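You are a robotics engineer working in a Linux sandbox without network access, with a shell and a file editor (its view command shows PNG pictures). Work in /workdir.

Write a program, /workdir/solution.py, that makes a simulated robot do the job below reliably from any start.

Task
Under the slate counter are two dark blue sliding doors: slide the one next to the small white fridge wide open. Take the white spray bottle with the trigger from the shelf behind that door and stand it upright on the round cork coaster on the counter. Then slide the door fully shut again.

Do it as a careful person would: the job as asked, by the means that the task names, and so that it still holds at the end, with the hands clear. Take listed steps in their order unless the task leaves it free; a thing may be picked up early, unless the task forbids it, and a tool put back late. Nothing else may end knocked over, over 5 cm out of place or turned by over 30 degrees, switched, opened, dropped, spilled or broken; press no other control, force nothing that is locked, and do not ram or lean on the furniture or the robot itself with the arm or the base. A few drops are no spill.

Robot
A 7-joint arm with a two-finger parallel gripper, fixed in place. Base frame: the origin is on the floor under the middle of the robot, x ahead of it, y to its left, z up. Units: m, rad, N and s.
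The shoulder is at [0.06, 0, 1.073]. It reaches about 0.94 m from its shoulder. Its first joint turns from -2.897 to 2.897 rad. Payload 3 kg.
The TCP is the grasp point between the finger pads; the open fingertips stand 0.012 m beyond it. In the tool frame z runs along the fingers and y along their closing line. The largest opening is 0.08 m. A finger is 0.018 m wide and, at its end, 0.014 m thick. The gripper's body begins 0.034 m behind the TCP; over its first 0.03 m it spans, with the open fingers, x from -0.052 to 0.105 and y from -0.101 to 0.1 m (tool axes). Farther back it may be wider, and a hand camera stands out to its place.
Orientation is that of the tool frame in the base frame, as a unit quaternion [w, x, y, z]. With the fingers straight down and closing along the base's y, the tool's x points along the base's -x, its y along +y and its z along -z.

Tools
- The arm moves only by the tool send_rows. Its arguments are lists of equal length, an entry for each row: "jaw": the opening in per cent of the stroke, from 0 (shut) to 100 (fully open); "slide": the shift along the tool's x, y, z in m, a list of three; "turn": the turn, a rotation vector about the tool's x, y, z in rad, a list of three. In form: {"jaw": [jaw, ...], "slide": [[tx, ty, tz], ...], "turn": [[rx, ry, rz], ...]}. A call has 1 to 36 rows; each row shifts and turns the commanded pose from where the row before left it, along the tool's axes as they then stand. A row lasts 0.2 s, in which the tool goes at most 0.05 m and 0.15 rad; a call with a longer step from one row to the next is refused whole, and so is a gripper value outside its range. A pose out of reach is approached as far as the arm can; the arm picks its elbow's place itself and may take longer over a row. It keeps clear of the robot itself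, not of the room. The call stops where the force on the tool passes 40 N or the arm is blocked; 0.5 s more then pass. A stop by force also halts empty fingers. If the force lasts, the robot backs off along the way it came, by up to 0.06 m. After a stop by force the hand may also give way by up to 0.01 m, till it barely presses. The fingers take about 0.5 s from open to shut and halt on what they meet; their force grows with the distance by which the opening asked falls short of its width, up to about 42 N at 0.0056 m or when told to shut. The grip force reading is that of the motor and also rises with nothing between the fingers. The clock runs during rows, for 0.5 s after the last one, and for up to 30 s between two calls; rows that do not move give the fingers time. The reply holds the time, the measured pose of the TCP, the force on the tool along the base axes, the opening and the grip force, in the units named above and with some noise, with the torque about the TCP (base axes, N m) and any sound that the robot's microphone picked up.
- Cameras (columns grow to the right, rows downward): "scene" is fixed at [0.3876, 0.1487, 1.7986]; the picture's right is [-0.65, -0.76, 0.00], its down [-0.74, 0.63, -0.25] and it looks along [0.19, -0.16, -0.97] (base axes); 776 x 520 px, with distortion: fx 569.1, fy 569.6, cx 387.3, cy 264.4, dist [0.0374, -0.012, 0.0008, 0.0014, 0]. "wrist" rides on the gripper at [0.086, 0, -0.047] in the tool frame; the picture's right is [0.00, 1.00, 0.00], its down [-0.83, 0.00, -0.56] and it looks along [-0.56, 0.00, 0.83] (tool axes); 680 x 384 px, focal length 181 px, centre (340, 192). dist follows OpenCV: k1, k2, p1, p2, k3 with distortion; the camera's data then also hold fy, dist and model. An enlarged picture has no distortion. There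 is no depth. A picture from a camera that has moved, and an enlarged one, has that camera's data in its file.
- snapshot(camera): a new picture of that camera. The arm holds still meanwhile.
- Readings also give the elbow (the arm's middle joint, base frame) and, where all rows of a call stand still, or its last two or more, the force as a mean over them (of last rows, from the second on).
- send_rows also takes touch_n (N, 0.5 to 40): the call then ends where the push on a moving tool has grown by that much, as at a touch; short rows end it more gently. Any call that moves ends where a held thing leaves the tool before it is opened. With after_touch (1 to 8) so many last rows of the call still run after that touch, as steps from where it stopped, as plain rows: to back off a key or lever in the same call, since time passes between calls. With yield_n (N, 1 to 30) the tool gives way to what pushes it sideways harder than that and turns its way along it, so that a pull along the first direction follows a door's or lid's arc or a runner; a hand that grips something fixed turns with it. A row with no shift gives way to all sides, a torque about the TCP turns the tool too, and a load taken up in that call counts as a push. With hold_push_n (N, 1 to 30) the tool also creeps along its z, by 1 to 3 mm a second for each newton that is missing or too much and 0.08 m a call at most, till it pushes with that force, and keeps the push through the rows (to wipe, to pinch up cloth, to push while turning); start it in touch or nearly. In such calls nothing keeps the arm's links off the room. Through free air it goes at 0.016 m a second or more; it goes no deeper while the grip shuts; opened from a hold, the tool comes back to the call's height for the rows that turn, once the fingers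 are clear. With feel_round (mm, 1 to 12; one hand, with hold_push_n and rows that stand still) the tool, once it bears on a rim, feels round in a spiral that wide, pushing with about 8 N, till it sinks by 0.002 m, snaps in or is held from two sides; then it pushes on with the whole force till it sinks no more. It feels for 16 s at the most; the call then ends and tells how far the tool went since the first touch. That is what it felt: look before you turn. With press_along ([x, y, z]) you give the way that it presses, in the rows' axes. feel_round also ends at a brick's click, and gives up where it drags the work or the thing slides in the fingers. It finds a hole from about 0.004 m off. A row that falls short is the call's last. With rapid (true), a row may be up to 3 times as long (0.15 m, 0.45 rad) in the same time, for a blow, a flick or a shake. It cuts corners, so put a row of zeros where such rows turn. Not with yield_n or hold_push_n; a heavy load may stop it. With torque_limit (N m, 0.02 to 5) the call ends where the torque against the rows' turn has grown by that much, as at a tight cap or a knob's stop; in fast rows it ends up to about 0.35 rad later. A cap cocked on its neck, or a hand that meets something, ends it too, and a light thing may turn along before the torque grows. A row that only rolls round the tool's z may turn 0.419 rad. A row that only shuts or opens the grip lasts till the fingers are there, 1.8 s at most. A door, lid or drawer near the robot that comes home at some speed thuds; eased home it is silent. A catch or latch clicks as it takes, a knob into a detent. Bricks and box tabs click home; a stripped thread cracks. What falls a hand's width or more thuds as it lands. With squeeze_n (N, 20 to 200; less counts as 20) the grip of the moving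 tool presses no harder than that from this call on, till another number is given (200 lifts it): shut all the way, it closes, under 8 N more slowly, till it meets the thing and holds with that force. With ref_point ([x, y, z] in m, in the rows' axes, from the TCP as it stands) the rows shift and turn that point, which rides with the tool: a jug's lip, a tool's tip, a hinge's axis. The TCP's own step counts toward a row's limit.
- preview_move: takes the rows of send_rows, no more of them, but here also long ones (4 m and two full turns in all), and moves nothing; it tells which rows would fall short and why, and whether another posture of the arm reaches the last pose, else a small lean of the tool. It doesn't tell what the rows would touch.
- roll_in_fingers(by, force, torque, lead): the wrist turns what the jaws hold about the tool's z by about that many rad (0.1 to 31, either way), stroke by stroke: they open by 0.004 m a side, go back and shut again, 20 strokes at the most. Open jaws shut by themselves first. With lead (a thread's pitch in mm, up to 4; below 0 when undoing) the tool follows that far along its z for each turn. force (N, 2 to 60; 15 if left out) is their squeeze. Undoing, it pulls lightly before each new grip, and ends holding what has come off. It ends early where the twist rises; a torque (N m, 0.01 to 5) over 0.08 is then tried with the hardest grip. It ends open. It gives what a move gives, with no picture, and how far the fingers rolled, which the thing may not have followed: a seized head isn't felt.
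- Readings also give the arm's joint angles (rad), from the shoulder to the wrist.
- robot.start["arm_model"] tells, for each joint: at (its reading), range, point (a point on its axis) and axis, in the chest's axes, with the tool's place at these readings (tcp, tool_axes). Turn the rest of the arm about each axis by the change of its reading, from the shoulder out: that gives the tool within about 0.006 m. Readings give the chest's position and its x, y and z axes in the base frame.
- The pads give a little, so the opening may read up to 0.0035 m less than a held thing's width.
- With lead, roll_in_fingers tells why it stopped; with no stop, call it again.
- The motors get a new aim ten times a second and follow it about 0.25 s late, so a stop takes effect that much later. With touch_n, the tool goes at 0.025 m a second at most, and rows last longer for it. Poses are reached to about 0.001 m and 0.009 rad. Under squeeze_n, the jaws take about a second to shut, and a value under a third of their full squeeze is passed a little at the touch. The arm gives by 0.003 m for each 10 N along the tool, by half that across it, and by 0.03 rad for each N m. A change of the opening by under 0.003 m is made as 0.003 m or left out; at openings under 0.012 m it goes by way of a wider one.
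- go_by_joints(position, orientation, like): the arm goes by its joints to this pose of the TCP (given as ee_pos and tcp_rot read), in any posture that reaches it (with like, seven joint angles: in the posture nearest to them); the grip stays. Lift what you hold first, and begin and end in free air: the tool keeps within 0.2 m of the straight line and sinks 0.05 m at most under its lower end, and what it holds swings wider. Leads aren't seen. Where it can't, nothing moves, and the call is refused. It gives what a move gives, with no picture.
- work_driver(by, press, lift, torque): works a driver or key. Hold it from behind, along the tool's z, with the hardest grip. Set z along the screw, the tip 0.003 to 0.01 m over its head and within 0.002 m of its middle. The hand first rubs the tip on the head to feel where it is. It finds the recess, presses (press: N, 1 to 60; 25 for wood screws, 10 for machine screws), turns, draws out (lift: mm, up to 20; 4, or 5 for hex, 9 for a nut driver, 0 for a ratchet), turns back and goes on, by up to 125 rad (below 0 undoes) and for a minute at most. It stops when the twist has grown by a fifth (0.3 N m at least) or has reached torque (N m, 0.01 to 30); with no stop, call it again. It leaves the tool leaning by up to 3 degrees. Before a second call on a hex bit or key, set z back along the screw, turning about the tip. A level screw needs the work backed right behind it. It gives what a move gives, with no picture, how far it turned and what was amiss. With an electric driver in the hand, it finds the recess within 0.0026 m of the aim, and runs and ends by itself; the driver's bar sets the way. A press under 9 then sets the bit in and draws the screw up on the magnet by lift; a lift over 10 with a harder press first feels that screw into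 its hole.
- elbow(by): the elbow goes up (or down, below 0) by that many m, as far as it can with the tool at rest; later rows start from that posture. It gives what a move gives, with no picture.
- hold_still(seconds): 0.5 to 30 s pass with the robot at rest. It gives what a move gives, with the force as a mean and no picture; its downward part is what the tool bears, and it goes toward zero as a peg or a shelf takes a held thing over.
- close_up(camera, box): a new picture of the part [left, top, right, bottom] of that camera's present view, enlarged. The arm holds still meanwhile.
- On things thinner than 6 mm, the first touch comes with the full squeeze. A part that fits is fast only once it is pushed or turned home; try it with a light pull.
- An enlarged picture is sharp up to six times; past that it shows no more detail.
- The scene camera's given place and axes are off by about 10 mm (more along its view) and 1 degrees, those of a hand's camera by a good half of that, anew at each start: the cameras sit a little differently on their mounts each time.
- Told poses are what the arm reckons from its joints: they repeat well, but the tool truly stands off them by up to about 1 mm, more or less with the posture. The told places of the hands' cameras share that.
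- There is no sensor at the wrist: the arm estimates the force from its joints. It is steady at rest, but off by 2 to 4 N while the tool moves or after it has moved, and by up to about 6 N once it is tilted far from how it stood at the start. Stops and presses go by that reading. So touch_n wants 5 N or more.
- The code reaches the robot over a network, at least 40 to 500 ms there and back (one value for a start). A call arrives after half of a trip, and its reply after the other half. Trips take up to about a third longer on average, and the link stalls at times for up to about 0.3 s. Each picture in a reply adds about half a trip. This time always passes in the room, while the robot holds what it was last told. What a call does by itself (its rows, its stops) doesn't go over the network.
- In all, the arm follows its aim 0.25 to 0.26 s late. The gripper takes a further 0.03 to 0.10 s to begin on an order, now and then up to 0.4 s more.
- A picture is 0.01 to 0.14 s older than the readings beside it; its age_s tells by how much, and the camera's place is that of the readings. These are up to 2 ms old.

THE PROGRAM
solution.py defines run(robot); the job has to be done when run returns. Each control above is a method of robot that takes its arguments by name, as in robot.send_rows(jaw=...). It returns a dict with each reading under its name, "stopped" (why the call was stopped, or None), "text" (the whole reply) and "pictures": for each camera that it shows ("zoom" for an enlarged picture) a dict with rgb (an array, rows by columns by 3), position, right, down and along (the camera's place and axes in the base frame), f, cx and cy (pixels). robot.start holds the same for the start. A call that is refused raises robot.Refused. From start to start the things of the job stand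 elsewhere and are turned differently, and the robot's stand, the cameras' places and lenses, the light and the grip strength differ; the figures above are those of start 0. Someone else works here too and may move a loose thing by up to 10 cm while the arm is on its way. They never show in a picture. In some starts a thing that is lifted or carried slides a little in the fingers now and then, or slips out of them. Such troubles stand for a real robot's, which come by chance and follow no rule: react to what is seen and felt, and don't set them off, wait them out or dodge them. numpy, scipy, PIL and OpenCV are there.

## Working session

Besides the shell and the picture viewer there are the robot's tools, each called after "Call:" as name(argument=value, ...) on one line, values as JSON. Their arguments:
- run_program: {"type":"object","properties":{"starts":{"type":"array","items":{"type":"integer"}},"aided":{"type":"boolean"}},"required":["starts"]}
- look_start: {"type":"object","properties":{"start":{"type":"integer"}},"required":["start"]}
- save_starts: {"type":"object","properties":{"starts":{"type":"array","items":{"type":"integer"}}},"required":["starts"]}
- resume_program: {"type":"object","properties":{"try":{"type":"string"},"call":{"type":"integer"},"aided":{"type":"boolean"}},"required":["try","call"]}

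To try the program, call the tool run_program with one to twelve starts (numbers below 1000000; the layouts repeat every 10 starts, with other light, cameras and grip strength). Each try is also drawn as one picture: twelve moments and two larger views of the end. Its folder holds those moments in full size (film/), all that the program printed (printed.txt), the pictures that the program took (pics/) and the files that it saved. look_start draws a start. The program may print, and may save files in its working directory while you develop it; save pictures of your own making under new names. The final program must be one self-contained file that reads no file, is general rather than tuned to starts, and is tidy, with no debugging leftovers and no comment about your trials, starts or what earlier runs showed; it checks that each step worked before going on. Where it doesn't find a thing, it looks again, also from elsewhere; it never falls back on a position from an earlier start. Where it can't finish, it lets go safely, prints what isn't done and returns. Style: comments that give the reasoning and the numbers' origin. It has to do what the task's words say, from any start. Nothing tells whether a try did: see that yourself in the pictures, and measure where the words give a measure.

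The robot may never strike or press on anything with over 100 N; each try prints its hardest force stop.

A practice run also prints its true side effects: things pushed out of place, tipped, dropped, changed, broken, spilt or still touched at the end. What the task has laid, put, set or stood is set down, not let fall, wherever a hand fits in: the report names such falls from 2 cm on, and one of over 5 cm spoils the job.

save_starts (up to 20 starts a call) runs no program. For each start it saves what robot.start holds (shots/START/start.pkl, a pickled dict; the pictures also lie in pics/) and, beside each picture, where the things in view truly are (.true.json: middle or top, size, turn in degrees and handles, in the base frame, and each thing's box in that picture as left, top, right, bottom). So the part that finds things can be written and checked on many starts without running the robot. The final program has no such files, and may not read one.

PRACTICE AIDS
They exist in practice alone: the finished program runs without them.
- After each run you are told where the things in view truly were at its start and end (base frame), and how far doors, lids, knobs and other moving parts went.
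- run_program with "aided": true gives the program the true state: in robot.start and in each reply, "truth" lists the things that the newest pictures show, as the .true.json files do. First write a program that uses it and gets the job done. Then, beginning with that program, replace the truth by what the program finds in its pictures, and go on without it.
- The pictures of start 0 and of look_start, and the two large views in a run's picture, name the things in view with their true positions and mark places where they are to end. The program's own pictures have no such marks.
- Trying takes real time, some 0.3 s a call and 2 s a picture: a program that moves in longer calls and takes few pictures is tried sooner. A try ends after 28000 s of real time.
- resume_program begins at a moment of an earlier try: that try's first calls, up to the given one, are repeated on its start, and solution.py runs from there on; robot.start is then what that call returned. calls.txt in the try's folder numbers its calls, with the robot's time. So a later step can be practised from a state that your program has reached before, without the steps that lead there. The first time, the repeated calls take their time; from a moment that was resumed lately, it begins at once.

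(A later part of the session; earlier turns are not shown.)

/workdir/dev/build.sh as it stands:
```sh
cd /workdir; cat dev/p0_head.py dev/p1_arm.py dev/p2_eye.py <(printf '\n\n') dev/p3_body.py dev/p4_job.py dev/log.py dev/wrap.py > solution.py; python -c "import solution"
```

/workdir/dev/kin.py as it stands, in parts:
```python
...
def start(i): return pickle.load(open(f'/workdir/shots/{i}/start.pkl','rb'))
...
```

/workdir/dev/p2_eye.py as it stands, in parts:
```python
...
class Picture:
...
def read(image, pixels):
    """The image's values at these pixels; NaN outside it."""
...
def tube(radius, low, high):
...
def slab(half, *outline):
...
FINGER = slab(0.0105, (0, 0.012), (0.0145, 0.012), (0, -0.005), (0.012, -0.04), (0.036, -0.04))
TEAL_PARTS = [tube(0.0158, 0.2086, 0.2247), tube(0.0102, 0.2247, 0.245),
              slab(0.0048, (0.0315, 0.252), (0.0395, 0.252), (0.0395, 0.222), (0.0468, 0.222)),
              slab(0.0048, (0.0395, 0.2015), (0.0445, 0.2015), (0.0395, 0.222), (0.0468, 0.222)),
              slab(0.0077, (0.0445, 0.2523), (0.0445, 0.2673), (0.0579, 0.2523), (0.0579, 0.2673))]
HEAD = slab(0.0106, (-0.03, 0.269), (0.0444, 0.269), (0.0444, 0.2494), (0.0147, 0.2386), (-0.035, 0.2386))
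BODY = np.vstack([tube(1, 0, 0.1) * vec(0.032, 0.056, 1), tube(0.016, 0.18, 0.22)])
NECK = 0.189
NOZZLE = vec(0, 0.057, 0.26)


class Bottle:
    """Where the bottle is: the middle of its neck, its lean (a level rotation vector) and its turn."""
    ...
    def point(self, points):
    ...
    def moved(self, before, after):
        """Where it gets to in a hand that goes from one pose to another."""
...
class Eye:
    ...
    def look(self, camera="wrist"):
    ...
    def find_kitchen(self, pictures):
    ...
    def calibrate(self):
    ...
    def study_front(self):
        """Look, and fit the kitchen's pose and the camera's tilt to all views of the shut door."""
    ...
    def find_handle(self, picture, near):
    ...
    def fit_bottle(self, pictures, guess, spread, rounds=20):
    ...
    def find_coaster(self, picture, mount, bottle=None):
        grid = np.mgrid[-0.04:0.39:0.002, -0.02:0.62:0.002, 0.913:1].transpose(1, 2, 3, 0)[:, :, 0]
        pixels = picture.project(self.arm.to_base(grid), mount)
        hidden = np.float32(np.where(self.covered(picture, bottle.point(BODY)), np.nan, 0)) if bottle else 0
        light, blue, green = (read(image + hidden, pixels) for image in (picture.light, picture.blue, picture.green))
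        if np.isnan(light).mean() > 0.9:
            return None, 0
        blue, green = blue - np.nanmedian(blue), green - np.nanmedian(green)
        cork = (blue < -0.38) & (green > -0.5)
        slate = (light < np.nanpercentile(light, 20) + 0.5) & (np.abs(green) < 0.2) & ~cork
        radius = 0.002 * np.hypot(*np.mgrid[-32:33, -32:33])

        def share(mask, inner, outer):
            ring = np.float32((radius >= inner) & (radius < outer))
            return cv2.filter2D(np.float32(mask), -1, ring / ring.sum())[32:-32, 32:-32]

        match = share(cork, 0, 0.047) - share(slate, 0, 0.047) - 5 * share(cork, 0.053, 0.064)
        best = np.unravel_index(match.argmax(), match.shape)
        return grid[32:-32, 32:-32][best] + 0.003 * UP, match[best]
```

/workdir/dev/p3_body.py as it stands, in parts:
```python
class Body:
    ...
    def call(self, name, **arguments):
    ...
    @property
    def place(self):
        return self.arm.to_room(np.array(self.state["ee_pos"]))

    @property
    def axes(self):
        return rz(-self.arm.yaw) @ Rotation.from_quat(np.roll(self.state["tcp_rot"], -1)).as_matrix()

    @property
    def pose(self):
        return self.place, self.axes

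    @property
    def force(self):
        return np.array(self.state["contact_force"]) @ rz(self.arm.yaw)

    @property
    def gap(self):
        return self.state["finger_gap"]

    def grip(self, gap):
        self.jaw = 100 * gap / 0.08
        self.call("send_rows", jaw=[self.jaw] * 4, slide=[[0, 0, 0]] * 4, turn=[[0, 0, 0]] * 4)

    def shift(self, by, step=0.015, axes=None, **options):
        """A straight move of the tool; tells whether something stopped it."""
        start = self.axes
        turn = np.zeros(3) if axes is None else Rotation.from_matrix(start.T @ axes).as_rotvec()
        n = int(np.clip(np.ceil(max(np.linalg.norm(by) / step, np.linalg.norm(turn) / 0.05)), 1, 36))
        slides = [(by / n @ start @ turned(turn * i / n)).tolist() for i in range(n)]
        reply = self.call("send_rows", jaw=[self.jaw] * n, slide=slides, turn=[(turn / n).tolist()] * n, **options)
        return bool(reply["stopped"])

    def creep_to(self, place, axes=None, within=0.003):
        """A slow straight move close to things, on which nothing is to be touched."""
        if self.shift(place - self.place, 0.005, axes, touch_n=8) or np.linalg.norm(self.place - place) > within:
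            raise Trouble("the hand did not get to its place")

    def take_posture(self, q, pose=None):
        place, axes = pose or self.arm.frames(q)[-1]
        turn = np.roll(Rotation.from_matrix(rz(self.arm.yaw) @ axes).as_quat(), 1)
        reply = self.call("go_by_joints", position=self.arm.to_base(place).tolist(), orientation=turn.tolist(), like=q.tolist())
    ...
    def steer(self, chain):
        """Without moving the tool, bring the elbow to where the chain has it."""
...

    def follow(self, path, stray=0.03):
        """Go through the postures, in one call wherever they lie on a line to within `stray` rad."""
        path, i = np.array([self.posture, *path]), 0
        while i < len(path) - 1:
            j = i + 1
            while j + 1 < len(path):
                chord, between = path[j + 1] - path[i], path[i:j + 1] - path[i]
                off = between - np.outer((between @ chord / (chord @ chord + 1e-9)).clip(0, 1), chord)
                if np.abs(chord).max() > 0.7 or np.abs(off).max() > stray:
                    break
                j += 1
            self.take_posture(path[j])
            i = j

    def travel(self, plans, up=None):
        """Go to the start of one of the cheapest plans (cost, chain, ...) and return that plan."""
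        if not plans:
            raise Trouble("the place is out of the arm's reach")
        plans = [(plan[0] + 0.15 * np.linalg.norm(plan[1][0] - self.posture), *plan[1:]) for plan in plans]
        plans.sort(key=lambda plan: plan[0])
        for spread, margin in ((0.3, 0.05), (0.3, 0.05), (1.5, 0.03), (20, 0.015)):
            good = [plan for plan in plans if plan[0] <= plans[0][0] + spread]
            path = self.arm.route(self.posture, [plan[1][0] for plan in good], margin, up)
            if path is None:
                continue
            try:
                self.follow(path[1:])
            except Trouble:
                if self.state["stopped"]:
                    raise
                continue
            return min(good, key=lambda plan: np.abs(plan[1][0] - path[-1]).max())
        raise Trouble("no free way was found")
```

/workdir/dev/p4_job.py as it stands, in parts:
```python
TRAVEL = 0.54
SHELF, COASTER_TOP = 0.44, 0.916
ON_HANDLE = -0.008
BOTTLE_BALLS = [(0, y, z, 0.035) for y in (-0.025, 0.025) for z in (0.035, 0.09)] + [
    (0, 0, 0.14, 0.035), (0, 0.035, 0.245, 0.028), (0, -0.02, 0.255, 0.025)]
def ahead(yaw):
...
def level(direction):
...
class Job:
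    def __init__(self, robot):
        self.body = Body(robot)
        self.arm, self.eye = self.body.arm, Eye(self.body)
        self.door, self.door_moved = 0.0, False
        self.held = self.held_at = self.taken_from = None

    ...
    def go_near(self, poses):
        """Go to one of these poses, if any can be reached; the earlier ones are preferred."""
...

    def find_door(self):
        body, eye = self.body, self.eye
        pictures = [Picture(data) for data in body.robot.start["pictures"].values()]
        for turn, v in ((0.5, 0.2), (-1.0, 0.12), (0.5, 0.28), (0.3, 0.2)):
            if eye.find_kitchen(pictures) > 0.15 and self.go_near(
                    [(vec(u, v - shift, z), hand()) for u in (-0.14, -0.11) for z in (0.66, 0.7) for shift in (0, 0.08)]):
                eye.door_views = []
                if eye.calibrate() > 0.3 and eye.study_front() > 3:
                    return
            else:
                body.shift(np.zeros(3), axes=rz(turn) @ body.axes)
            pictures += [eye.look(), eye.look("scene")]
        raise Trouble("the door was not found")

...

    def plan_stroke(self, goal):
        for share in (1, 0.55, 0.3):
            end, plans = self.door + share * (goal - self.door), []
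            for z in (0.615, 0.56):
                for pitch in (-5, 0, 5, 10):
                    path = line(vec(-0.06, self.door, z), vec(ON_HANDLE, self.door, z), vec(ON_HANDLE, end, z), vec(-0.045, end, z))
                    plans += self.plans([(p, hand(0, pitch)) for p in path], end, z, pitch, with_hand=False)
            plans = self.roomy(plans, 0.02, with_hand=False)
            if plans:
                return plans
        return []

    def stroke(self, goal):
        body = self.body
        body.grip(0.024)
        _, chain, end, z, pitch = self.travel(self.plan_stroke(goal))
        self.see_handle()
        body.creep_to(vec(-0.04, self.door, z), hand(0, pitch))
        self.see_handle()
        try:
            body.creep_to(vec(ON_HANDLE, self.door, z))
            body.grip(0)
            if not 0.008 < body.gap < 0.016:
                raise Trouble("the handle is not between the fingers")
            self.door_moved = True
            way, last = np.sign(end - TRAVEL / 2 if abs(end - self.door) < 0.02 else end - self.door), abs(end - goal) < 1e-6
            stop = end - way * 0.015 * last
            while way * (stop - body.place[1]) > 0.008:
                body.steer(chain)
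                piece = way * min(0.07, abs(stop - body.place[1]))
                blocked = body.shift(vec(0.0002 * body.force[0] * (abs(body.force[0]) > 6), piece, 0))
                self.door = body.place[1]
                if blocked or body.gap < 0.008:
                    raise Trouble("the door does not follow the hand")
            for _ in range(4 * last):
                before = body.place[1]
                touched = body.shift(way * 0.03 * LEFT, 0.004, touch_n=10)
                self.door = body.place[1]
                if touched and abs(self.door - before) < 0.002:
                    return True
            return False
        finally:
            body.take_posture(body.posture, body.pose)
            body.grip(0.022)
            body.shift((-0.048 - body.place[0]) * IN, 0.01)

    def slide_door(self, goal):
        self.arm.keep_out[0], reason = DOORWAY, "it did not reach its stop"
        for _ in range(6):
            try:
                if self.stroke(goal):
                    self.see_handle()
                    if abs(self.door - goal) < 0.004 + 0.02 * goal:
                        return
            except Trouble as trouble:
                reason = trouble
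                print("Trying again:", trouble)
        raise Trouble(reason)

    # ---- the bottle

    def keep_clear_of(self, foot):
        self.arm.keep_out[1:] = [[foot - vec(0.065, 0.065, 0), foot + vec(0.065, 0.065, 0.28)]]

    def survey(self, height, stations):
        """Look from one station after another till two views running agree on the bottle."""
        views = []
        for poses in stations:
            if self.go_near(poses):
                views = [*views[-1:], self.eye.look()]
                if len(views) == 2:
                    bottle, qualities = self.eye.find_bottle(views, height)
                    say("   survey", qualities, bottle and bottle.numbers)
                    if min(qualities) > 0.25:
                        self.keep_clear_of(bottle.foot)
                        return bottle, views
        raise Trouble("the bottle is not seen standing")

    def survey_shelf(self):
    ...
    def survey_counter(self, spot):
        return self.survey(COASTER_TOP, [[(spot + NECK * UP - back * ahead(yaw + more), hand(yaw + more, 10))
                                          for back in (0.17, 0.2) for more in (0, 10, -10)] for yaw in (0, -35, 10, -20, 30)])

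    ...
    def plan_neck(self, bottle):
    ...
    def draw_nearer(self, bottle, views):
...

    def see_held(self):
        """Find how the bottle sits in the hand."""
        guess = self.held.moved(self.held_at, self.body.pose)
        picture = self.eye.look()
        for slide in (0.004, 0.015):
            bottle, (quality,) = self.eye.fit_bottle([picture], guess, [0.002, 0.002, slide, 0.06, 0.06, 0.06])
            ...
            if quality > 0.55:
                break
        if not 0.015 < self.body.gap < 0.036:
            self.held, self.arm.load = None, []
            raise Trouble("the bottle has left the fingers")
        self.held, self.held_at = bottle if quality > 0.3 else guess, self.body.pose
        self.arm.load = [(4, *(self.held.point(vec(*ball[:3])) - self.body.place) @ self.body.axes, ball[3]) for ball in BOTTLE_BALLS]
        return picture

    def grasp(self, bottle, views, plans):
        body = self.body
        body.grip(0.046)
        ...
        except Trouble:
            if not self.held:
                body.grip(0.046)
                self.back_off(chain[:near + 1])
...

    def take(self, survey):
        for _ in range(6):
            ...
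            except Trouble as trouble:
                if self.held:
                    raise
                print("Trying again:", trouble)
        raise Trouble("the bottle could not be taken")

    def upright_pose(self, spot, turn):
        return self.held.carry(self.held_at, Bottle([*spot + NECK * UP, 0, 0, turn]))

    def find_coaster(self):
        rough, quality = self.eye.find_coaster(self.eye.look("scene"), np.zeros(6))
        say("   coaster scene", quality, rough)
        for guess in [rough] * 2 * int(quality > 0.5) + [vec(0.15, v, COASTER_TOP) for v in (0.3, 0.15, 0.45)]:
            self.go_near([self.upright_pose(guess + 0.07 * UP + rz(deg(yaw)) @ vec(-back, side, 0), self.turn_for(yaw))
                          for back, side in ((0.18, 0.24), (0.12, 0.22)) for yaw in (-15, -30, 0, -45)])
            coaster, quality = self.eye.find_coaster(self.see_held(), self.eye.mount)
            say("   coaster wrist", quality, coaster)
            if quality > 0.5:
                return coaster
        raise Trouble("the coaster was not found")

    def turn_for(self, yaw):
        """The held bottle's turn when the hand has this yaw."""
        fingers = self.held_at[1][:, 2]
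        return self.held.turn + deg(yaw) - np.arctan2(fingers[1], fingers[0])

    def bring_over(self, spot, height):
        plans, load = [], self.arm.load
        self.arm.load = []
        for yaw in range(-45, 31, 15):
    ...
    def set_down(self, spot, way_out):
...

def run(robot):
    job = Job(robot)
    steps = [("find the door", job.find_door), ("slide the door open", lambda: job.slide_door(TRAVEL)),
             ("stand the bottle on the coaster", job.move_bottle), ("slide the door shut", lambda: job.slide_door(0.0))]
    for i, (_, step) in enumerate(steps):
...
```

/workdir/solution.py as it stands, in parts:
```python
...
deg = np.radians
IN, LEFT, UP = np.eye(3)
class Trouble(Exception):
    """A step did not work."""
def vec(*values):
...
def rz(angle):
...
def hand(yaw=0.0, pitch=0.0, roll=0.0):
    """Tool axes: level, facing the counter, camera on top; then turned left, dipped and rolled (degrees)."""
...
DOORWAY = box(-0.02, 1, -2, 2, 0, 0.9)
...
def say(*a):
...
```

View /workdir/dev/m.png

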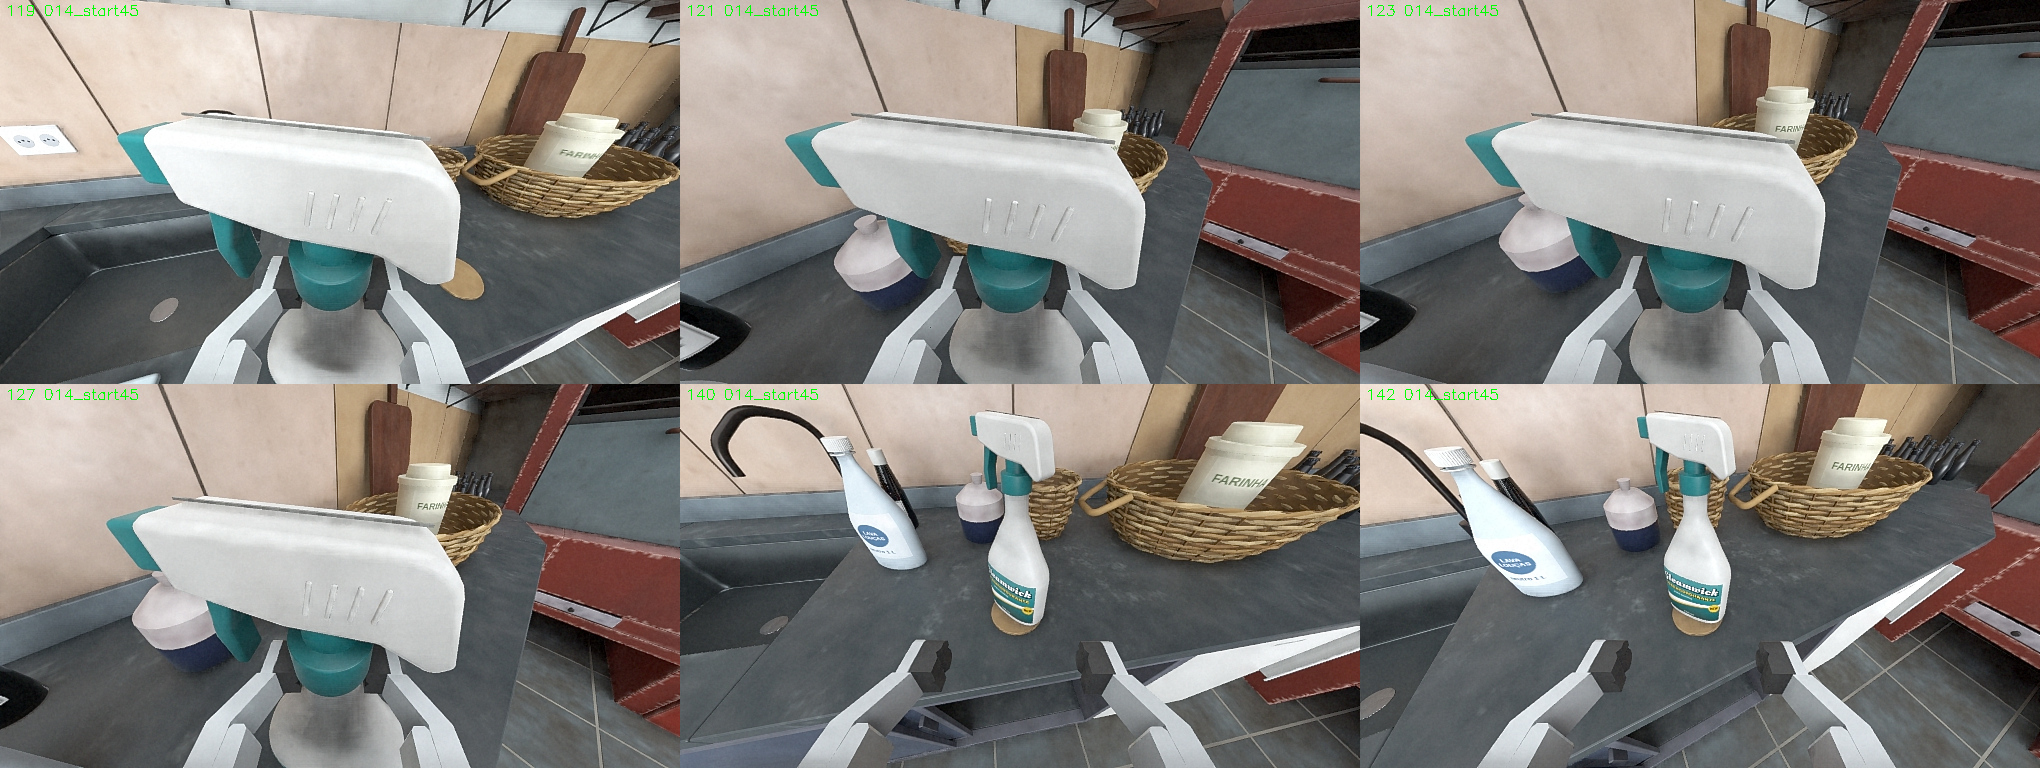

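```bash
cd /workdir; python - <<'EOF'
def sub(f,*pairs):
    s=open(f).read()
    for a,b in pairs:
        assert s.count(a)==1,(s.count(a),a)
        s=s.replace(a,b)
    open(f,'w').write(s)
sub('dev/p2_eye.py',
 ("tube(0.0158, 0.2086","tube(0.0161, 0.2086"),("slab(0.0048, (0.0315","slab(0.005, (0.0315"),("slab(0.0048, (0.0395","slab(0.005, (0.0395"),
 ("slab(0.0077,","slab(0.0072,"),("HEAD = slab(0.0106,","HEAD = slab(0.0102,"),
 ("0.913:1].transpose(1, 2, 3, 0)[:, :, 0]","COASTER_TOP:1].transpose(1, 2, 3, 0)[:, :, 0]"),
 ("[best] + 0.003 * UP, match","[best], match"),
 ("NECK = 0.189\n","NECK = 0.189\nSHELF, COASTER_TOP = 0.44, 0.916\n"))
sub('dev/p3_body.py',
 ("def follow(self, path, stray=0.03):","def follow(self, path, stray=0.03, longest=0.7):"),
 ("np.abs(chord).max() > 0.7","np.abs(chord).max() > longest"),
 ("for spread, margin in ((0.3, 0.05), (0.3, 0.05), (1.5, 0.03), (20, 0.015)):","for spread, margin, longest in ((0.3, 0.05, 0.7), (0.3, 0.05, 0.35), (1.5, 0.03, 0.35), (20, 0.015, 0.15)):"),
 ("self.follow(path[1:])","self.follow(path[1:], longest=longest)"),
 ('if self.state["stopped"]:','if self.state.get("stopped"):'))
s=open('dev/p4_job.py').read()
def between(a,b,new):
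    global s
    i=s.index(a); j=s.index(b,i); s=s[:i]+new+s[j:]
s=s.replace("SHELF, COASTER_TOP = 0.44, 0.916\n","")
between("    def find_door","    def plan_stroke",'''    def face_door(self, v):
        return self.go_near([(vec(u, v - shift, z), hand()) for u in (-0.14, -0.11) for z in (0.66, 0.7) for shift in (0, 0.08)])

    def find_door(self):
        body, eye = self.body, self.eye
        pictures = [Picture(data) for data in body.robot.start["pictures"].values()]
        for turn, v in ((0.5, 0.2), (-1.0, 0.12), (0.5, 0.28), (0.3, 0.2)):
            if eye.find_kitchen(pictures) > 0.15 and self.face_door(v):
                eye.door_views = []
                qs = eye.calibrate(), eye.study_front()
                say("   front", list(qs))
                if qs[0] > 0.3 and qs[1] > 3:
                    return
            else:
                body.shift(np.zeros(3), axes=rz(turn) @ body.axes)
            pictures += [eye.look(), eye.look("scene")]
        raise Trouble("the door was not found")

    def see_handle(self):
        """Find the handle near its last place; if it does not show, step back and aside and look again."""
        for step in (None, vec(-0.02, 0.02, 0), vec(0, -0.04, 0)):
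            if step is not None:
                self.body.shift(step, 0.005, touch_n=8)
            if not self.door_moved:
                self.eye.study_front()
            v, quality = self.eye.find_handle(self.eye.look() if self.door_moved else self.eye.door_views[-1], self.door)
            say("   handle", quality, v * 1e3)
            if quality > 0.6:
                self.door = v
                return
        raise Trouble("the handle is not to be seen")

''')
between("    def stroke","    # ---- the bottle",'''    def stroke(self, goal):
        """Take the handle, slide the door towards `goal` and let go. Tells whether it met its stop."""
        body = self.body
        body.grip(0.024)
        _, chain, end, z, pitch = self.travel(self.plan_stroke(goal))
        for _ in range(2):
            self.see_handle()
            body.creep_to(vec(-0.04, self.door, z), hand(0, pitch))
        try:
            body.creep_to(vec(ON_HANDLE, self.door, z))
            body.grip(0)
            if not 0.008 < body.gap < 0.016:
                raise Trouble("the handle is not between the fingers")
            self.door_moved, start = True, body.place
            way, last = 1 if goal else -1, abs(end - goal) < 1e-6
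            stop = end - way * 0.015 * last
            while way * (stop - body.place[1]) > 0.008:
                body.steer(chain)
                piece = way * min(0.07, abs(stop - body.place[1]))
                blocked = body.shift(vec(0.0002 * body.force[0] * (abs(body.force[0]) > 6), piece, 0))
                self.door = body.place[1]
                if blocked or body.gap < 0.008:
                    raise Trouble("the door does not follow the hand")
            du, dv, _ = body.place - start
            if dv > 0.25:
                self.arm.yaw -= du / dv
            for _ in range(4 * last):
                before = body.place[1]
                touched = body.shift(way * 0.03 * LEFT, 0.0015, touch_n=10)
                self.door = body.place[1]
                if touched and abs(self.door - before) < 0.002:
                    return True
            return False
        finally:
            body.take_posture(body.posture, body.pose)
            body.grip(0.022)
            body.shift((-0.048 - body.place[0]) * IN, 0.01)

    def slide_door(self, goal):
        self.arm.keep_out[0], reason = DOORWAY, "it did not reach its stop"
        for _ in range(6):
            try:
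                if self.stroke(goal):
                    self.see_handle()
                    if abs(self.door - goal) < 0.004 + 0.02 * goal:
                        return
            except Trouble as trouble:
                reason = trouble
                print("Trying again:", trouble)
        raise Trouble(reason)

''')
between("    def see_held","    def grasp",'''    def holding(self):
        if not 0.015 < self.body.gap < 0.036:
            self.held, self.arm.load = None, []
        return self.held is not None

    def see_held(self, settle=0.0):
        """Find how the bottle sits in the hand."""
        if settle:
            self.body.call("hold_still", seconds=settle)
        picture = self.eye.look()
        if not self.holding():
            raise Trouble("the bottle has left the fingers")
        guess = self.held.moved(self.held_at, self.body.pose)
        for slide in (0.004, 0.015):
            bottle, (quality,) = self.eye.fit_bottle([picture], guess, [0.002, 0.002, slide, 0.06, 0.06, 0.06])
            say("   held", quality, bottle.numbers, bottle.neck - self.body.place)
            if quality > 0.55:
                break
        self.held, self.held_at = bottle if quality > 0.3 else guess, self.body.pose
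        self.arm.load = [(4, *(self.held.point(vec(*ball[:3])) - self.body.place) @ self.body.axes, ball[3]) for ball in BOTTLE_BALLS]
        return picture

''')
s=s.replace('''            if not self.held:
                body.grip(0.046)''','''            if not self.holding():
                body.grip(0.046)''')
s=s.replace('''                if self.held:
                    raise
''','''                if self.holding():
                    raise
''')
between("    def find_coaster","    def turn_for",'''    def find_coaster(self):
        rough, quality = self.eye.find_coaster(self.eye.look("scene"), np.zeros(6))
        say("   coaster scene", quality, rough)
        guesses = [rough] * 3 if quality > 0.5 else [vec(0.15, v, COASTER_TOP) for v in (0.3, 0.15, 0.4)]
        best, best_quality = None, 0.5
        for i, (back, side) in enumerate(((0.16, 0.29), (0.11, 0.3), (0.2, 0.36))):
            guess = guesses[i] if best is None else best
            self.go_near([self.upright_pose(guess + 0.07 * UP + rz(deg(yaw)) @ vec(-back, side, 0), self.turn_for(yaw))
                          for yaw in (0, -15, -30, -45)])
            coaster, quality = self.eye.find_coaster(self.see_held(2), self.eye.mount)
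            say("   coaster wrist", quality, coaster)
            if quality > best_quality:
                best, best_quality = coaster, quality
            if quality > 0.8:
                break
        if best is None:
            raise Trouble("the coaster was not found")
        return best

''')
between("    def place(self)","def run(robot)",'''    def place(self):
        for _ in range(3):
            coaster = self.find_coaster()
            way_out = self.bring_over(coaster, 0.06)
            other, quality = self.eye.find_coaster(self.see_held(2), self.eye.mount, self.held)
            say("   coaster hover", quality, other)
            if quality < 0.3 or np.linalg.norm(other - coaster) < 0.015:
                return self.set_down(coaster, way_out)
        raise Trouble("the coaster does not stay in its place")

    def move_bottle(self):
        bottle, views = self.survey_shelf()
        for _ in range(8):
            try:
                if self.holding() or self.take(bottle, views):
                    self.place()
            except Trouble as trouble:
                print("Trying again:", trouble)
                if self.holding():
                    continue
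            if self.last_seen[2] < COASTER_TOP - 0.1:
                bottle, views = self.survey_shelf()
                continue
            bottle, views = self.survey_counter(self.last_seen)
            coaster, quality = max((self.eye.find_coaster(view, self.eye.mount, bottle) for view in views), key=lambda found: found[1])
            say("   coaster under", quality, coaster, bottle.foot)
            if quality > 0.04 and np.linalg.norm((bottle.foot - coaster)[:2]) < 0.02:
                return
            print("Trying again: the bottle does not stand on the coaster's middle")
        raise Trouble("the bottle is not seen on the coaster")

    def let_go(self):
        if self.holding():
            try:
                self.set_down(self.taken_from, self.bring_over(self.taken_from, 0.03))
            except Trouble as trouble:
                print("The bottle could not be put back:", trouble)


''')
between("    def take(self, survey)","    def upright_pose",'''    def take(self, bottle, views):
        """Take the bottle by its neck, or else draw it nearer. Tells whether it is in the hand."""
        plans = self.plan_neck(bottle)
        if plans:
            self.grasp(bottle, views, plans)
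        elif bottle.foot[2] < COASTER_TOP - 0.1:
            self.draw_nearer(bottle, views)
        return self.holding()

''')
s=s.replace('''                        self.keep_clear_of(bottle.foot)
''','''                        self.note_standing(bottle.foot)
''')
s=s.replace('''    def keep_clear_of(self, foot):
''','''    def note_standing(self, foot):
        self.last_seen = foot
''')
s=s.replace('''        self.held, self.arm.load = None, []
        body.grip(0.037)''','''        self.held, self.arm.load = None, []
        self.note_standing(spot)
        body.grip(0.037)''')
s=s.replace('''        self.held, self.held_at = bottle if quality > 0.3 else guess, self.body.pose
''','''        self.held, self.held_at = bottle if quality > 0.3 else guess, self.body.pose
        self.last_seen = self.held.foot
''')
s=s.replace("self.held = self.held_at = self.taken_from = None","self.held = self.held_at = self.taken_from = self.last_seen = None")
s=s.replace('''                print("Trying again:", trouble)
                if self.holding():
                    continue
''','''                print("Trying again:", trouble)
                if self.holding():
                    continue
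                if self.body.jaw == 0:
                    self.body.grip(0.046)
                    self.body.shift(-0.08 * level(self.body.axes[:, 2]), 0.005, touch_n=8)
''')
s=s.replace('''("slide the door shut", lambda: job.slide_door(0.0))]''','''("slide the door shut", lambda: job.slide_door(0.0)),
             ("take the hand well clear", lambda: job.face_door(0.1))]''')
s=s.replace("(spot + NECK * UP - back * ahead(yaw + more)","(vec(*spot[:2], COASTER_TOP + NECK) - back * ahead(yaw + more)")
open('dev/p4_job.py','w').write(s)
EOF
cat > dev/fault.py <<'EOF'


# ---- dev only: faults of my own making, chosen by the kitchen's yaw
import os
_init = Job.__init__
FAULTS = {}


def _once(key):
    FAULTS[key] = FAULTS.get(key, 0) + 1
    return FAULTS[key] == 1


def _mode(job):
    t = [t for t in job.body.robot.start["truth"] if "coaster" in t["name"]][0]["centre"]
    return min(MODES, key=lambda m: np.hypot(m[0] - t[0], m[1] - t[1]))[2]


MODES = [(0.733, 0.03, "coaster_off"), (0.623, 0.393, "survey_off"), (0.767, -0.264, "no_coaster"), (0.774, 0.034, "drop"),
         (0.472, 0.641, "coaster_far"), (0.85, -0.11, "survey_off"), (0.557, 0.539, "blind_start"), (0.829, -0.01, "coaster_off")]
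_fc, _ss, _sh, _fk = Job.find_coaster, Job.survey_shelf, Job.see_held, Eye.find_kitchen


def fc(self):
    if _mode(self) == "no_coaster":
        _fc(self)
        raise Trouble("the coaster was not found (fault)")
    c = _fc(self)
    if _mode(self) == "coaster_off" and _once("c"):
        return c + vec(0.0, 0.032, 0)
    if _mode(self) == "coaster_far" and _once("c"):
        return c + vec(-0.03, 0.085, 0)
    return c


def ss(self):
    b, v = _ss(self)
    if _mode(self) == "survey_off" and _once("s"):
        return Bottle(b.numbers + [0, 0.03, 0, 0, 0, 0]), []
    return b, v


def sh(self, *a):
    if _mode(self) == "drop" and _once("d"):
        self.body.grip(0.04)
        self.body.jaw = 0
    return _sh(self, *a)


def fk(self, pictures):
    q = _fk(self, pictures)
    if _mode(self) == "blind_start" and len(pictures) < 6:
        return 0
    return q


Job.find_coaster, Job.survey_shelf, Job.see_held, Eye.find_kitchen = fc, ss, sh, fk
EOF
bash dev/build.sh; cat dev/fault.py >> solution.py; python -c "import solution"
```

```text
(no output)
```

Call:
run_program(starts=[60,61,62,63,64,66,68,69], aided=true)

```text
start 60: the program ran to its end; ended at 245 s after 167 calls; force stops 0; side effects: none; picture: runs/015_start60/film.png
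truly, at the start (base frame, m): shelf cupboard sliding door middle [0.658, 0.07, 0.441], slid to 0.0 (shut 0.0, open 0.54); cork coaster middle [0.733, 0.03, 0.913], turned 102.0 degrees
truly, at the end (base frame, m): shelf cupboard sliding door middle [0.658, 0.07, 0.441], slid to 0.0 (shut 0.0, open 0.54); desengordurante bottle middle [0.74, 0.035, 1.051], turned -127.0 degrees; cork coaster middle [0.733, 0.03, 0.913], turned 102.0 degrees; small fridge door middle [0.655, -0.556, 0.451], turned to 0.0 degrees (shut 0.0, open 112.0)
truly, parts that move: shelf cupboard sliding door slides from 0 (shut) to 540 (open) mm: 0 at the start, 0 to 540 on the way, 0 at the end; small fridge door turns from 0 (shut) to 112 (open) degrees: 0 at the start, 0 to 0 on the way, 0 at the end; sink cupboard sliding door slides from 0 (shut) to 540 (open) mm: 0 at the start, 0 to 0 on the way, 0 at the end; desengordurante bottle trigger turns from 0 (shut) to 20 (open) degrees: -0 at the start, -0 to -0 on the way, -0 at the end
Trying again: the bottle does not stand on the coaster's middle
Done: the bottle stands on the coaster and the door is shut.

start 61: the program ran to its end; ended at 261 s after 163 calls; force stops 0; side effects: none; picture: runs/015_start61/film.png
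truly, at the start (base frame, m): shelf cupboard sliding door middle [0.487, 0.303, 0.441], slid to 0.0 (shut 0.0, open 0.54); cork coaster middle [0.623, 0.393, 0.913], turned 115.0 degrees; lid middle [0.495, 0.665, 1.143], turned -65.0 degrees; dish soap bottle middle [0.495, 0.665, 1.029], turned -65.0 degrees
truly, at the end (base frame, m): shelf cupboard sliding door middle [0.487, 0.303, 0.441], slid to 0.0 (shut 0.0, open 0.54); desengordurante bottle middle [0.624, 0.4, 1.051], turned -65.0 degrees; cork coaster middle [0.623, 0.393, 0.913], turned 115.0 degrees; small fridge door middle [0.927, -0.142, 0.451], turned to 0.0 degrees (shut 0.0, open 112.0)
truly, parts that move: shelf cupboard sliding door slides from 0 (shut) to 540 (open) mm: 0 at the start, 0 to 540 on the way, 0 at the end; small fridge door turns from 0 (shut) to 112 (open) degrees: 0 at the start, 0 to 0 on the way, 0 at the end; sink cupboard sliding door slides from 0 (shut) to 540 (open) mm: 0 at the start, 0 to 0 on the way, 0 at the end; desengordurante bottle trigger turns from 0 (shut) to 20 (open) degrees: -0 at the start, -0 to -0 on the way, -0 at the end
Trying again: the bottle is no longer where it was
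Done: the bottle stands on the coaster and the door is shut.

start 62: the program ran to its end; ended at 149 s after 120 calls; force stops 0; side effects: none; picture: runs/015_start62/film.png
truly, at the start (base frame, m): shelf cupboard sliding door middle [0.657, -0.133, 0.441], slid to 0.0 (shut 0.0, open 0.54); cork coaster middle [0.767, -0.264, 0.913], turned -152.0 degrees
truly, at the end (base frame, m): shelf cupboard sliding door middle [1.038, 0.249, 0.441], slid to 0.54 (shut 0.0, open 0.54); desengordurante bottle middle [0.686, -0.381, 0.575], turned -126.0 degrees; cork coaster middle [0.767, -0.264, 0.913], turned -152.0 degrees; desengordurante bottle trigger middle [0.708, -0.351, 0.665], turned to -0.0 degrees (shut 0.0, open 20.0); sponge middle [0.785, -0.247, 0.456]; sponge middle [0.87, -0.163, 0.456]; sponge middle [0.955, -0.078, 0.456]
truly, parts that move: shelf cupboard sliding door slides from 0 (shut) to 540 (open) mm: 0 at the start, 0 to 540 on the way, 540 at the end; small fridge door turns from 0 (shut) to 112 (open) degrees: 0 at the start, 0 to 0 on the way, 0 at the end; sink cupboard sliding door slides from 0 (shut) to 540 (open) mm: 0 at the start, 0 to 0 on the way, 0 at the end; desengordurante bottle trigger turns from 0 (shut) to 20 (open) degrees: -0 at the start, -0 to -0 on the way, -0 at the end
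Trying again: the coaster was not found (fault)
Trying again: the coaster was not found (fault)
Trying again: the coaster was not found (fault)
Trying again: the coaster was not found (fault)
Trying again: the coaster was not found (fault)
Trying again: the coaster was not found (fault)
Trying again: the coaster was not found (fault)
Trying again: the coaster was not found (fault)
Not done: stand the bottle on the coaster, slide the door shut, take the hand well clear (the bottle is not seen on the coaster).

start 63: the program ran to its end; ended at 260 s after 171 calls; force stops 0; side effects: none; picture: runs/015_start63/film.png
truly, at the start (base frame, m): shelf cupboard sliding door middle [0.708, -0.08, 0.441], slid to 0.0 (shut 0.0, open 0.54); cork coaster middle [0.85, -0.11, 0.913], turned -1.0 degrees
truly, at the end (base frame, m): shelf cupboard sliding door middle [0.708, -0.08, 0.441], slid to -0.0 (shut 0.0, open 0.54); desengordurante bottle middle [0.853, -0.106, 1.051], turned -70.0 degrees; cork coaster middle [0.85, -0.11, 0.913], turned -1.0 degrees; small fridge door middle [0.705, -0.706, 0.451], turned to 0.0 degrees (shut 0.0, open 112.0)
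truly, parts that move: shelf cupboard sliding door slides from 0 (shut) to 540 (open) mm: 0 at the start, 0 to 540 on the way, -0 at the end; small fridge door turns from 0 (shut) to 112 (open) degrees: 0 at the start, 0 to 0 on the way, 0 at the end; sink cupboard sliding door slides from 0 (shut) to 540 (open) mm: 0 at the start, 0 to 0 on the way, 0 at the end; desengordurante bottle trigger turns from 0 (shut) to 20 (open) degrees: -0 at the start, -0 to -0 on the way, -0 at the end; sink tap lever turns from 0 (shut) to 70 (open) degrees: 0 at the start, 0 to 0 on the way, 0 at the end
Trying again: the bottle is no longer where it was
Done: the bottle stands on the coaster and the door is shut.

start 64: the program ran to its end; ended at 100 s after 69 calls; force stops 0; side effects: degreaser is still touched; degreaser trigger is still touched; picture: runs/015_start64/film.png
truly, at the start (base frame, m): shelf cupboard sliding door middle [0.658, 0.07, 0.441], slid to 0.0 (shut 0.0, open 0.54); cork coaster middle [0.774, 0.034, 0.913], turned 170.0 degrees
truly, at the end (base frame, m): shelf cupboard sliding door middle [0.658, 0.61, 0.441], slid to 0.54 (shut 0.0, open 0.54); desengordurante bottle middle [0.592, 0.02, 0.565], turned -84.0 degrees; cork coaster middle [0.774, 0.034, 0.913], turned 170.0 degrees; desengordurante bottle trigger middle [0.591, 0.025, 0.662], turned to -0.0 degrees (shut 0.0, open 20.0)
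truly, parts that move: shelf cupboard sliding door slides from 0 (shut) to 540 (open) mm: 0 at the start, 0 to 540 on the way, 540 at the end; small fridge door turns from 0 (shut) to 112 (open) degrees: 0 at the start, 0 to 0 on the way, 0 at the end; sink cupboard sliding door slides from 0 (shut) to 540 (open) mm: 0 at the start, 0 to 0 on the way, 0 at the end; desengordurante bottle trigger turns from 0 (shut) to 20 (open) degrees: -0 at the start, -0 to -0 on the way, -0 at the end
Trying again: the bottle has left the fingers
Not done: stand the bottle on the coaster, slide the door shut, take the hand well clear (the bottle is not seen standing).

start 66: the program ran to its end; ended at 167 s after 108 calls; force stops 0; side effects: degreaser is still touched; picture: runs/015_start66/film.png
truly, at the start (base frame, m): shelf cupboard sliding door middle [0.381, 0.551, 0.441], slid to 0.0 (shut 0.0, open 0.54); cork coaster middle [0.472, 0.641, 0.913], turned 113.0 degrees
truly, at the end (base frame, m): shelf cupboard sliding door middle [-0.001, 0.932, 0.441], slid to 0.54 (shut 0.0, open 0.54); desengordurante bottle middle [0.324, 0.502, 1.044], turned -22.0 degrees; cork coaster middle [0.472, 0.641, 0.913], turned 113.0 degrees; desengordurante bottle trigger middle [0.285, 0.519, 1.132], turned to -0.0 degrees (shut 0.0, open 20.0); lid middle [0.389, 0.912, 1.143], turned -65.0 degrees; dish soap bottle middle [0.389, 0.912, 1.029], turned -65.0 degrees; salt crock lid middle [0.594, 0.834, 1.025], turned -135.0 degrees; small basket middle [0.714, 0.714, 0.985], turned -135.0 degrees; salt crock middle [0.594, 0.834, 0.945], turned -135.0 degrees
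truly, parts that move: shelf cupboard sliding door slides from 0 (shut) to 540 (open) mm: 0 at the start, 0 to 540 on the way, 540 at the end; small fridge door turns from 0 (shut) to 112 (open) degrees: 0 at the start, 0 to 0 on the way, 0 at the end; sink cupboard sliding door slides from 0 (shut) to 540 (open) mm: 0 at the start, 0 to 0 on the way, 0 at the end; desengordurante bottle trigger turns from 0 (shut) to 20 (open) degrees: -0 at the start, -0 to -0 on the way, -0 at the end
Not done: stand the bottle on the coaster, slide the door shut, take the hand well clear (the bottle is not seen standing).

start 68: the program did not end by itself; ended at 25 s after 9 calls; force stops 0; side effects: none; picture: runs/015_start68/film.png
truly, at the start (base frame, m): shelf cupboard sliding door middle [0.416, 0.445, 0.441], slid to 0.0 (shut 0.0, open 0.54); cork coaster middle [0.557, 0.539, 0.913], turned 98.0 degrees
truly, at the end (base frame, m): shelf cupboard sliding door middle [0.416, 0.445, 0.441], slid to 0.0 (shut 0.0, open 0.54); cork coaster middle [0.557, 0.539, 0.913], turned 98.0 degrees
truly, parts that move: shelf cupboard sliding door slides from 0 (shut) to 540 (open) mm: 0 at the start, 0 to 0 on the way, 0 at the end

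start 69: the program ran to its end; ended at 347 s after 174 calls; force stops 0; side effects: none; picture: runs/015_start69/film.png
truly, at the start (base frame, m): shelf cupboard sliding door middle [0.658, 0.02, 0.441], slid to 0.0 (shut 0.0, open 0.54); cork coaster middle [0.829, -0.01, 0.913], turned -53.0 degrees; lid middle [0.92, 0.27, 1.143], turned -110.0 degrees
truly, at the end (base frame, m): shelf cupboard sliding door middle [0.659, 0.56, 0.441], slid to 0.54 (shut 0.0, open 0.54); desengordurante bottle middle [0.831, 0.023, 1.051], turned -101.0 degrees; cork coaster middle [0.829, -0.01, 0.913], turned -53.0 degrees; desengordurante bottle trigger middle [0.838, 0.06, 1.141], turned to -0.0 degrees (shut 0.0, open 20.0); lid middle [0.92, 0.27, 1.143], turned -110.0 degrees; dish soap bottle middle [0.92, 0.27, 1.029], turned -110.0 degrees; salt crock lid middle [1.01, 0.07, 1.025], turned 180.0 degrees; salt crock middle [1.01, 0.07, 0.945], turned 180.0 degrees; small basket middle [1.01, -0.1, 0.985], turned 180.0 degrees
truly, parts that move: shelf cupboard sliding door slides from 0 (shut) to 540 (open) mm: 0 at the start, 0 to 540 on the way, 540 at the end; small fridge door turns from 0 (shut) to 112 (open) degrees: 0 at the start, 0 to 0 on the way, 0 at the end; sink cupboard sliding door slides from 0 (shut) to 540 (open) mm: 0 at the start, 0 to 0 on the way, 0 at the end; desengordurante bottle trigger turns from 0 (shut) to 20 (open) degrees: -0 at the start, -0 to -0 on the way, -0 at the end
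Trying again: the bottle is no longer where it was
Trying again: the place is out of the arm's reach
Trying again: the bottle does not stand on the coaster's middle
Trying again: the bottle is no longer where it was
Trying again: the bottle does not stand on the coaster's middle
Trying again: the bottle is no longer where it was
Trying again: the bottle does not stand on the coaster's middle
Trying again: the bottle is no longer where it was
Trying again: the bottle does not stand on the coaster's middle
Trying again: the bottle is no longer where it was
Trying again: the bottle does not stand on the coaster's middle
Trying again: the bottle is no longer where it was
Trying again: the bottle does not stand on the coaster's middle
Not done: stand the bottle on the coaster, slide the door shut, take the hand well clear (the bottle is not seen on the coaster).
```

```bash
cd /workdir; ls; ls dev; wc -l dev/p*.py; cat dev/build.sh; cat dev/p0_head.py
```

```text
dev
pics
runs
shots
solution.py
start0
G.pkl
aid.py
an1.py
an10.py
an11.py
an12.py
an13.py
an14.py
an15.py
an16.py
an17.py
an18.py
an19.py
an2.py
an20.py
an21.py
an22.py
an23.py
an24.py
an25.py
an26.py
an27.py
an28.py
an3.py
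an4.py
an5.py
an6.py
an7.py
an8.py
an9.py
arm.py
build.sh
data.py
door.pkl
explore_lib.py
eye0.py
fault.py
kin.py
lib2.py
log.py
m.png
m2.png
mont.py
mounts.pkl
off.py
old_arm.py
old_p4.py
p0_head.py
p1_arm.py
p2_eye.py
p3_body.py
p4_job.py
part_arm.py
part_bot.py
sc_a.png
sc_b.png
sum.py
t1.py
t2.py
t3.py
t4.py
t5.py
vis.py
wr.png
wrap.py
   47 dev/p0_head.py
  185 dev/p1_arm.py
  262 dev/p2_eye.py
  114 dev/p3_body.py
  410 dev/p4_job.py
  200 dev/part_arm.py
   89 dev/part_bot.py
 1307 total
cd /workdir; cat dev/p0_head.py dev/p1_arm.py dev/p2_eye.py <(printf '\n\n') dev/p3_body.py dev/p4_job.py dev/log.py dev/wrap.py > solution.py; python -c "import solution"
import cv2
import numpy as np
from scipy.spatial.transform import Rotation

deg = np.radians
IN, LEFT, UP = np.eye(3)


class Trouble(Exception):
    """A step did not work."""


def vec(*values):
    return np.array(values, float)


def rz(angle):
    c, s, o = np.cos(angle), np.sin(angle), np.zeros(np.shape(angle))
    return np.stack([c, -s, o, s, c, o, o, o, o + 1], -1).reshape(o.shape + (3, 3))


def ry(angle):
    c, s, o = np.cos(angle), np.sin(angle), np.zeros(np.shape(angle))
    return np.stack([c, o, s, o, o + 1, o, -s, o, c], -1).reshape(o.shape + (3, 3))


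def wrap(angle):
    return (angle + np.pi) % (2 * np.pi) - np.pi


def turned(rotation_vector):
    return Rotation.from_rotvec(rotation_vector).as_matrix()


def hand(yaw=0.0, pitch=0.0, roll=0.0):
    """Tool axes: level, facing the counter, camera on top; then turned left, dipped and rolled (degrees)."""
    return rz(deg(yaw)) @ ry(deg(pitch + 90)) @ rz(deg(roll + 180))


def line(*corners, step=0.03):
    """Points along a polyline, at most `step` apart."""
    points = [corners[0]]
    for a, b in zip(corners, corners[1:]):
        points.extend(np.linspace(a, b, 1 + max(1, int(np.ceil(np.linalg.norm(b - a) / step))))[1:])
    return points
```

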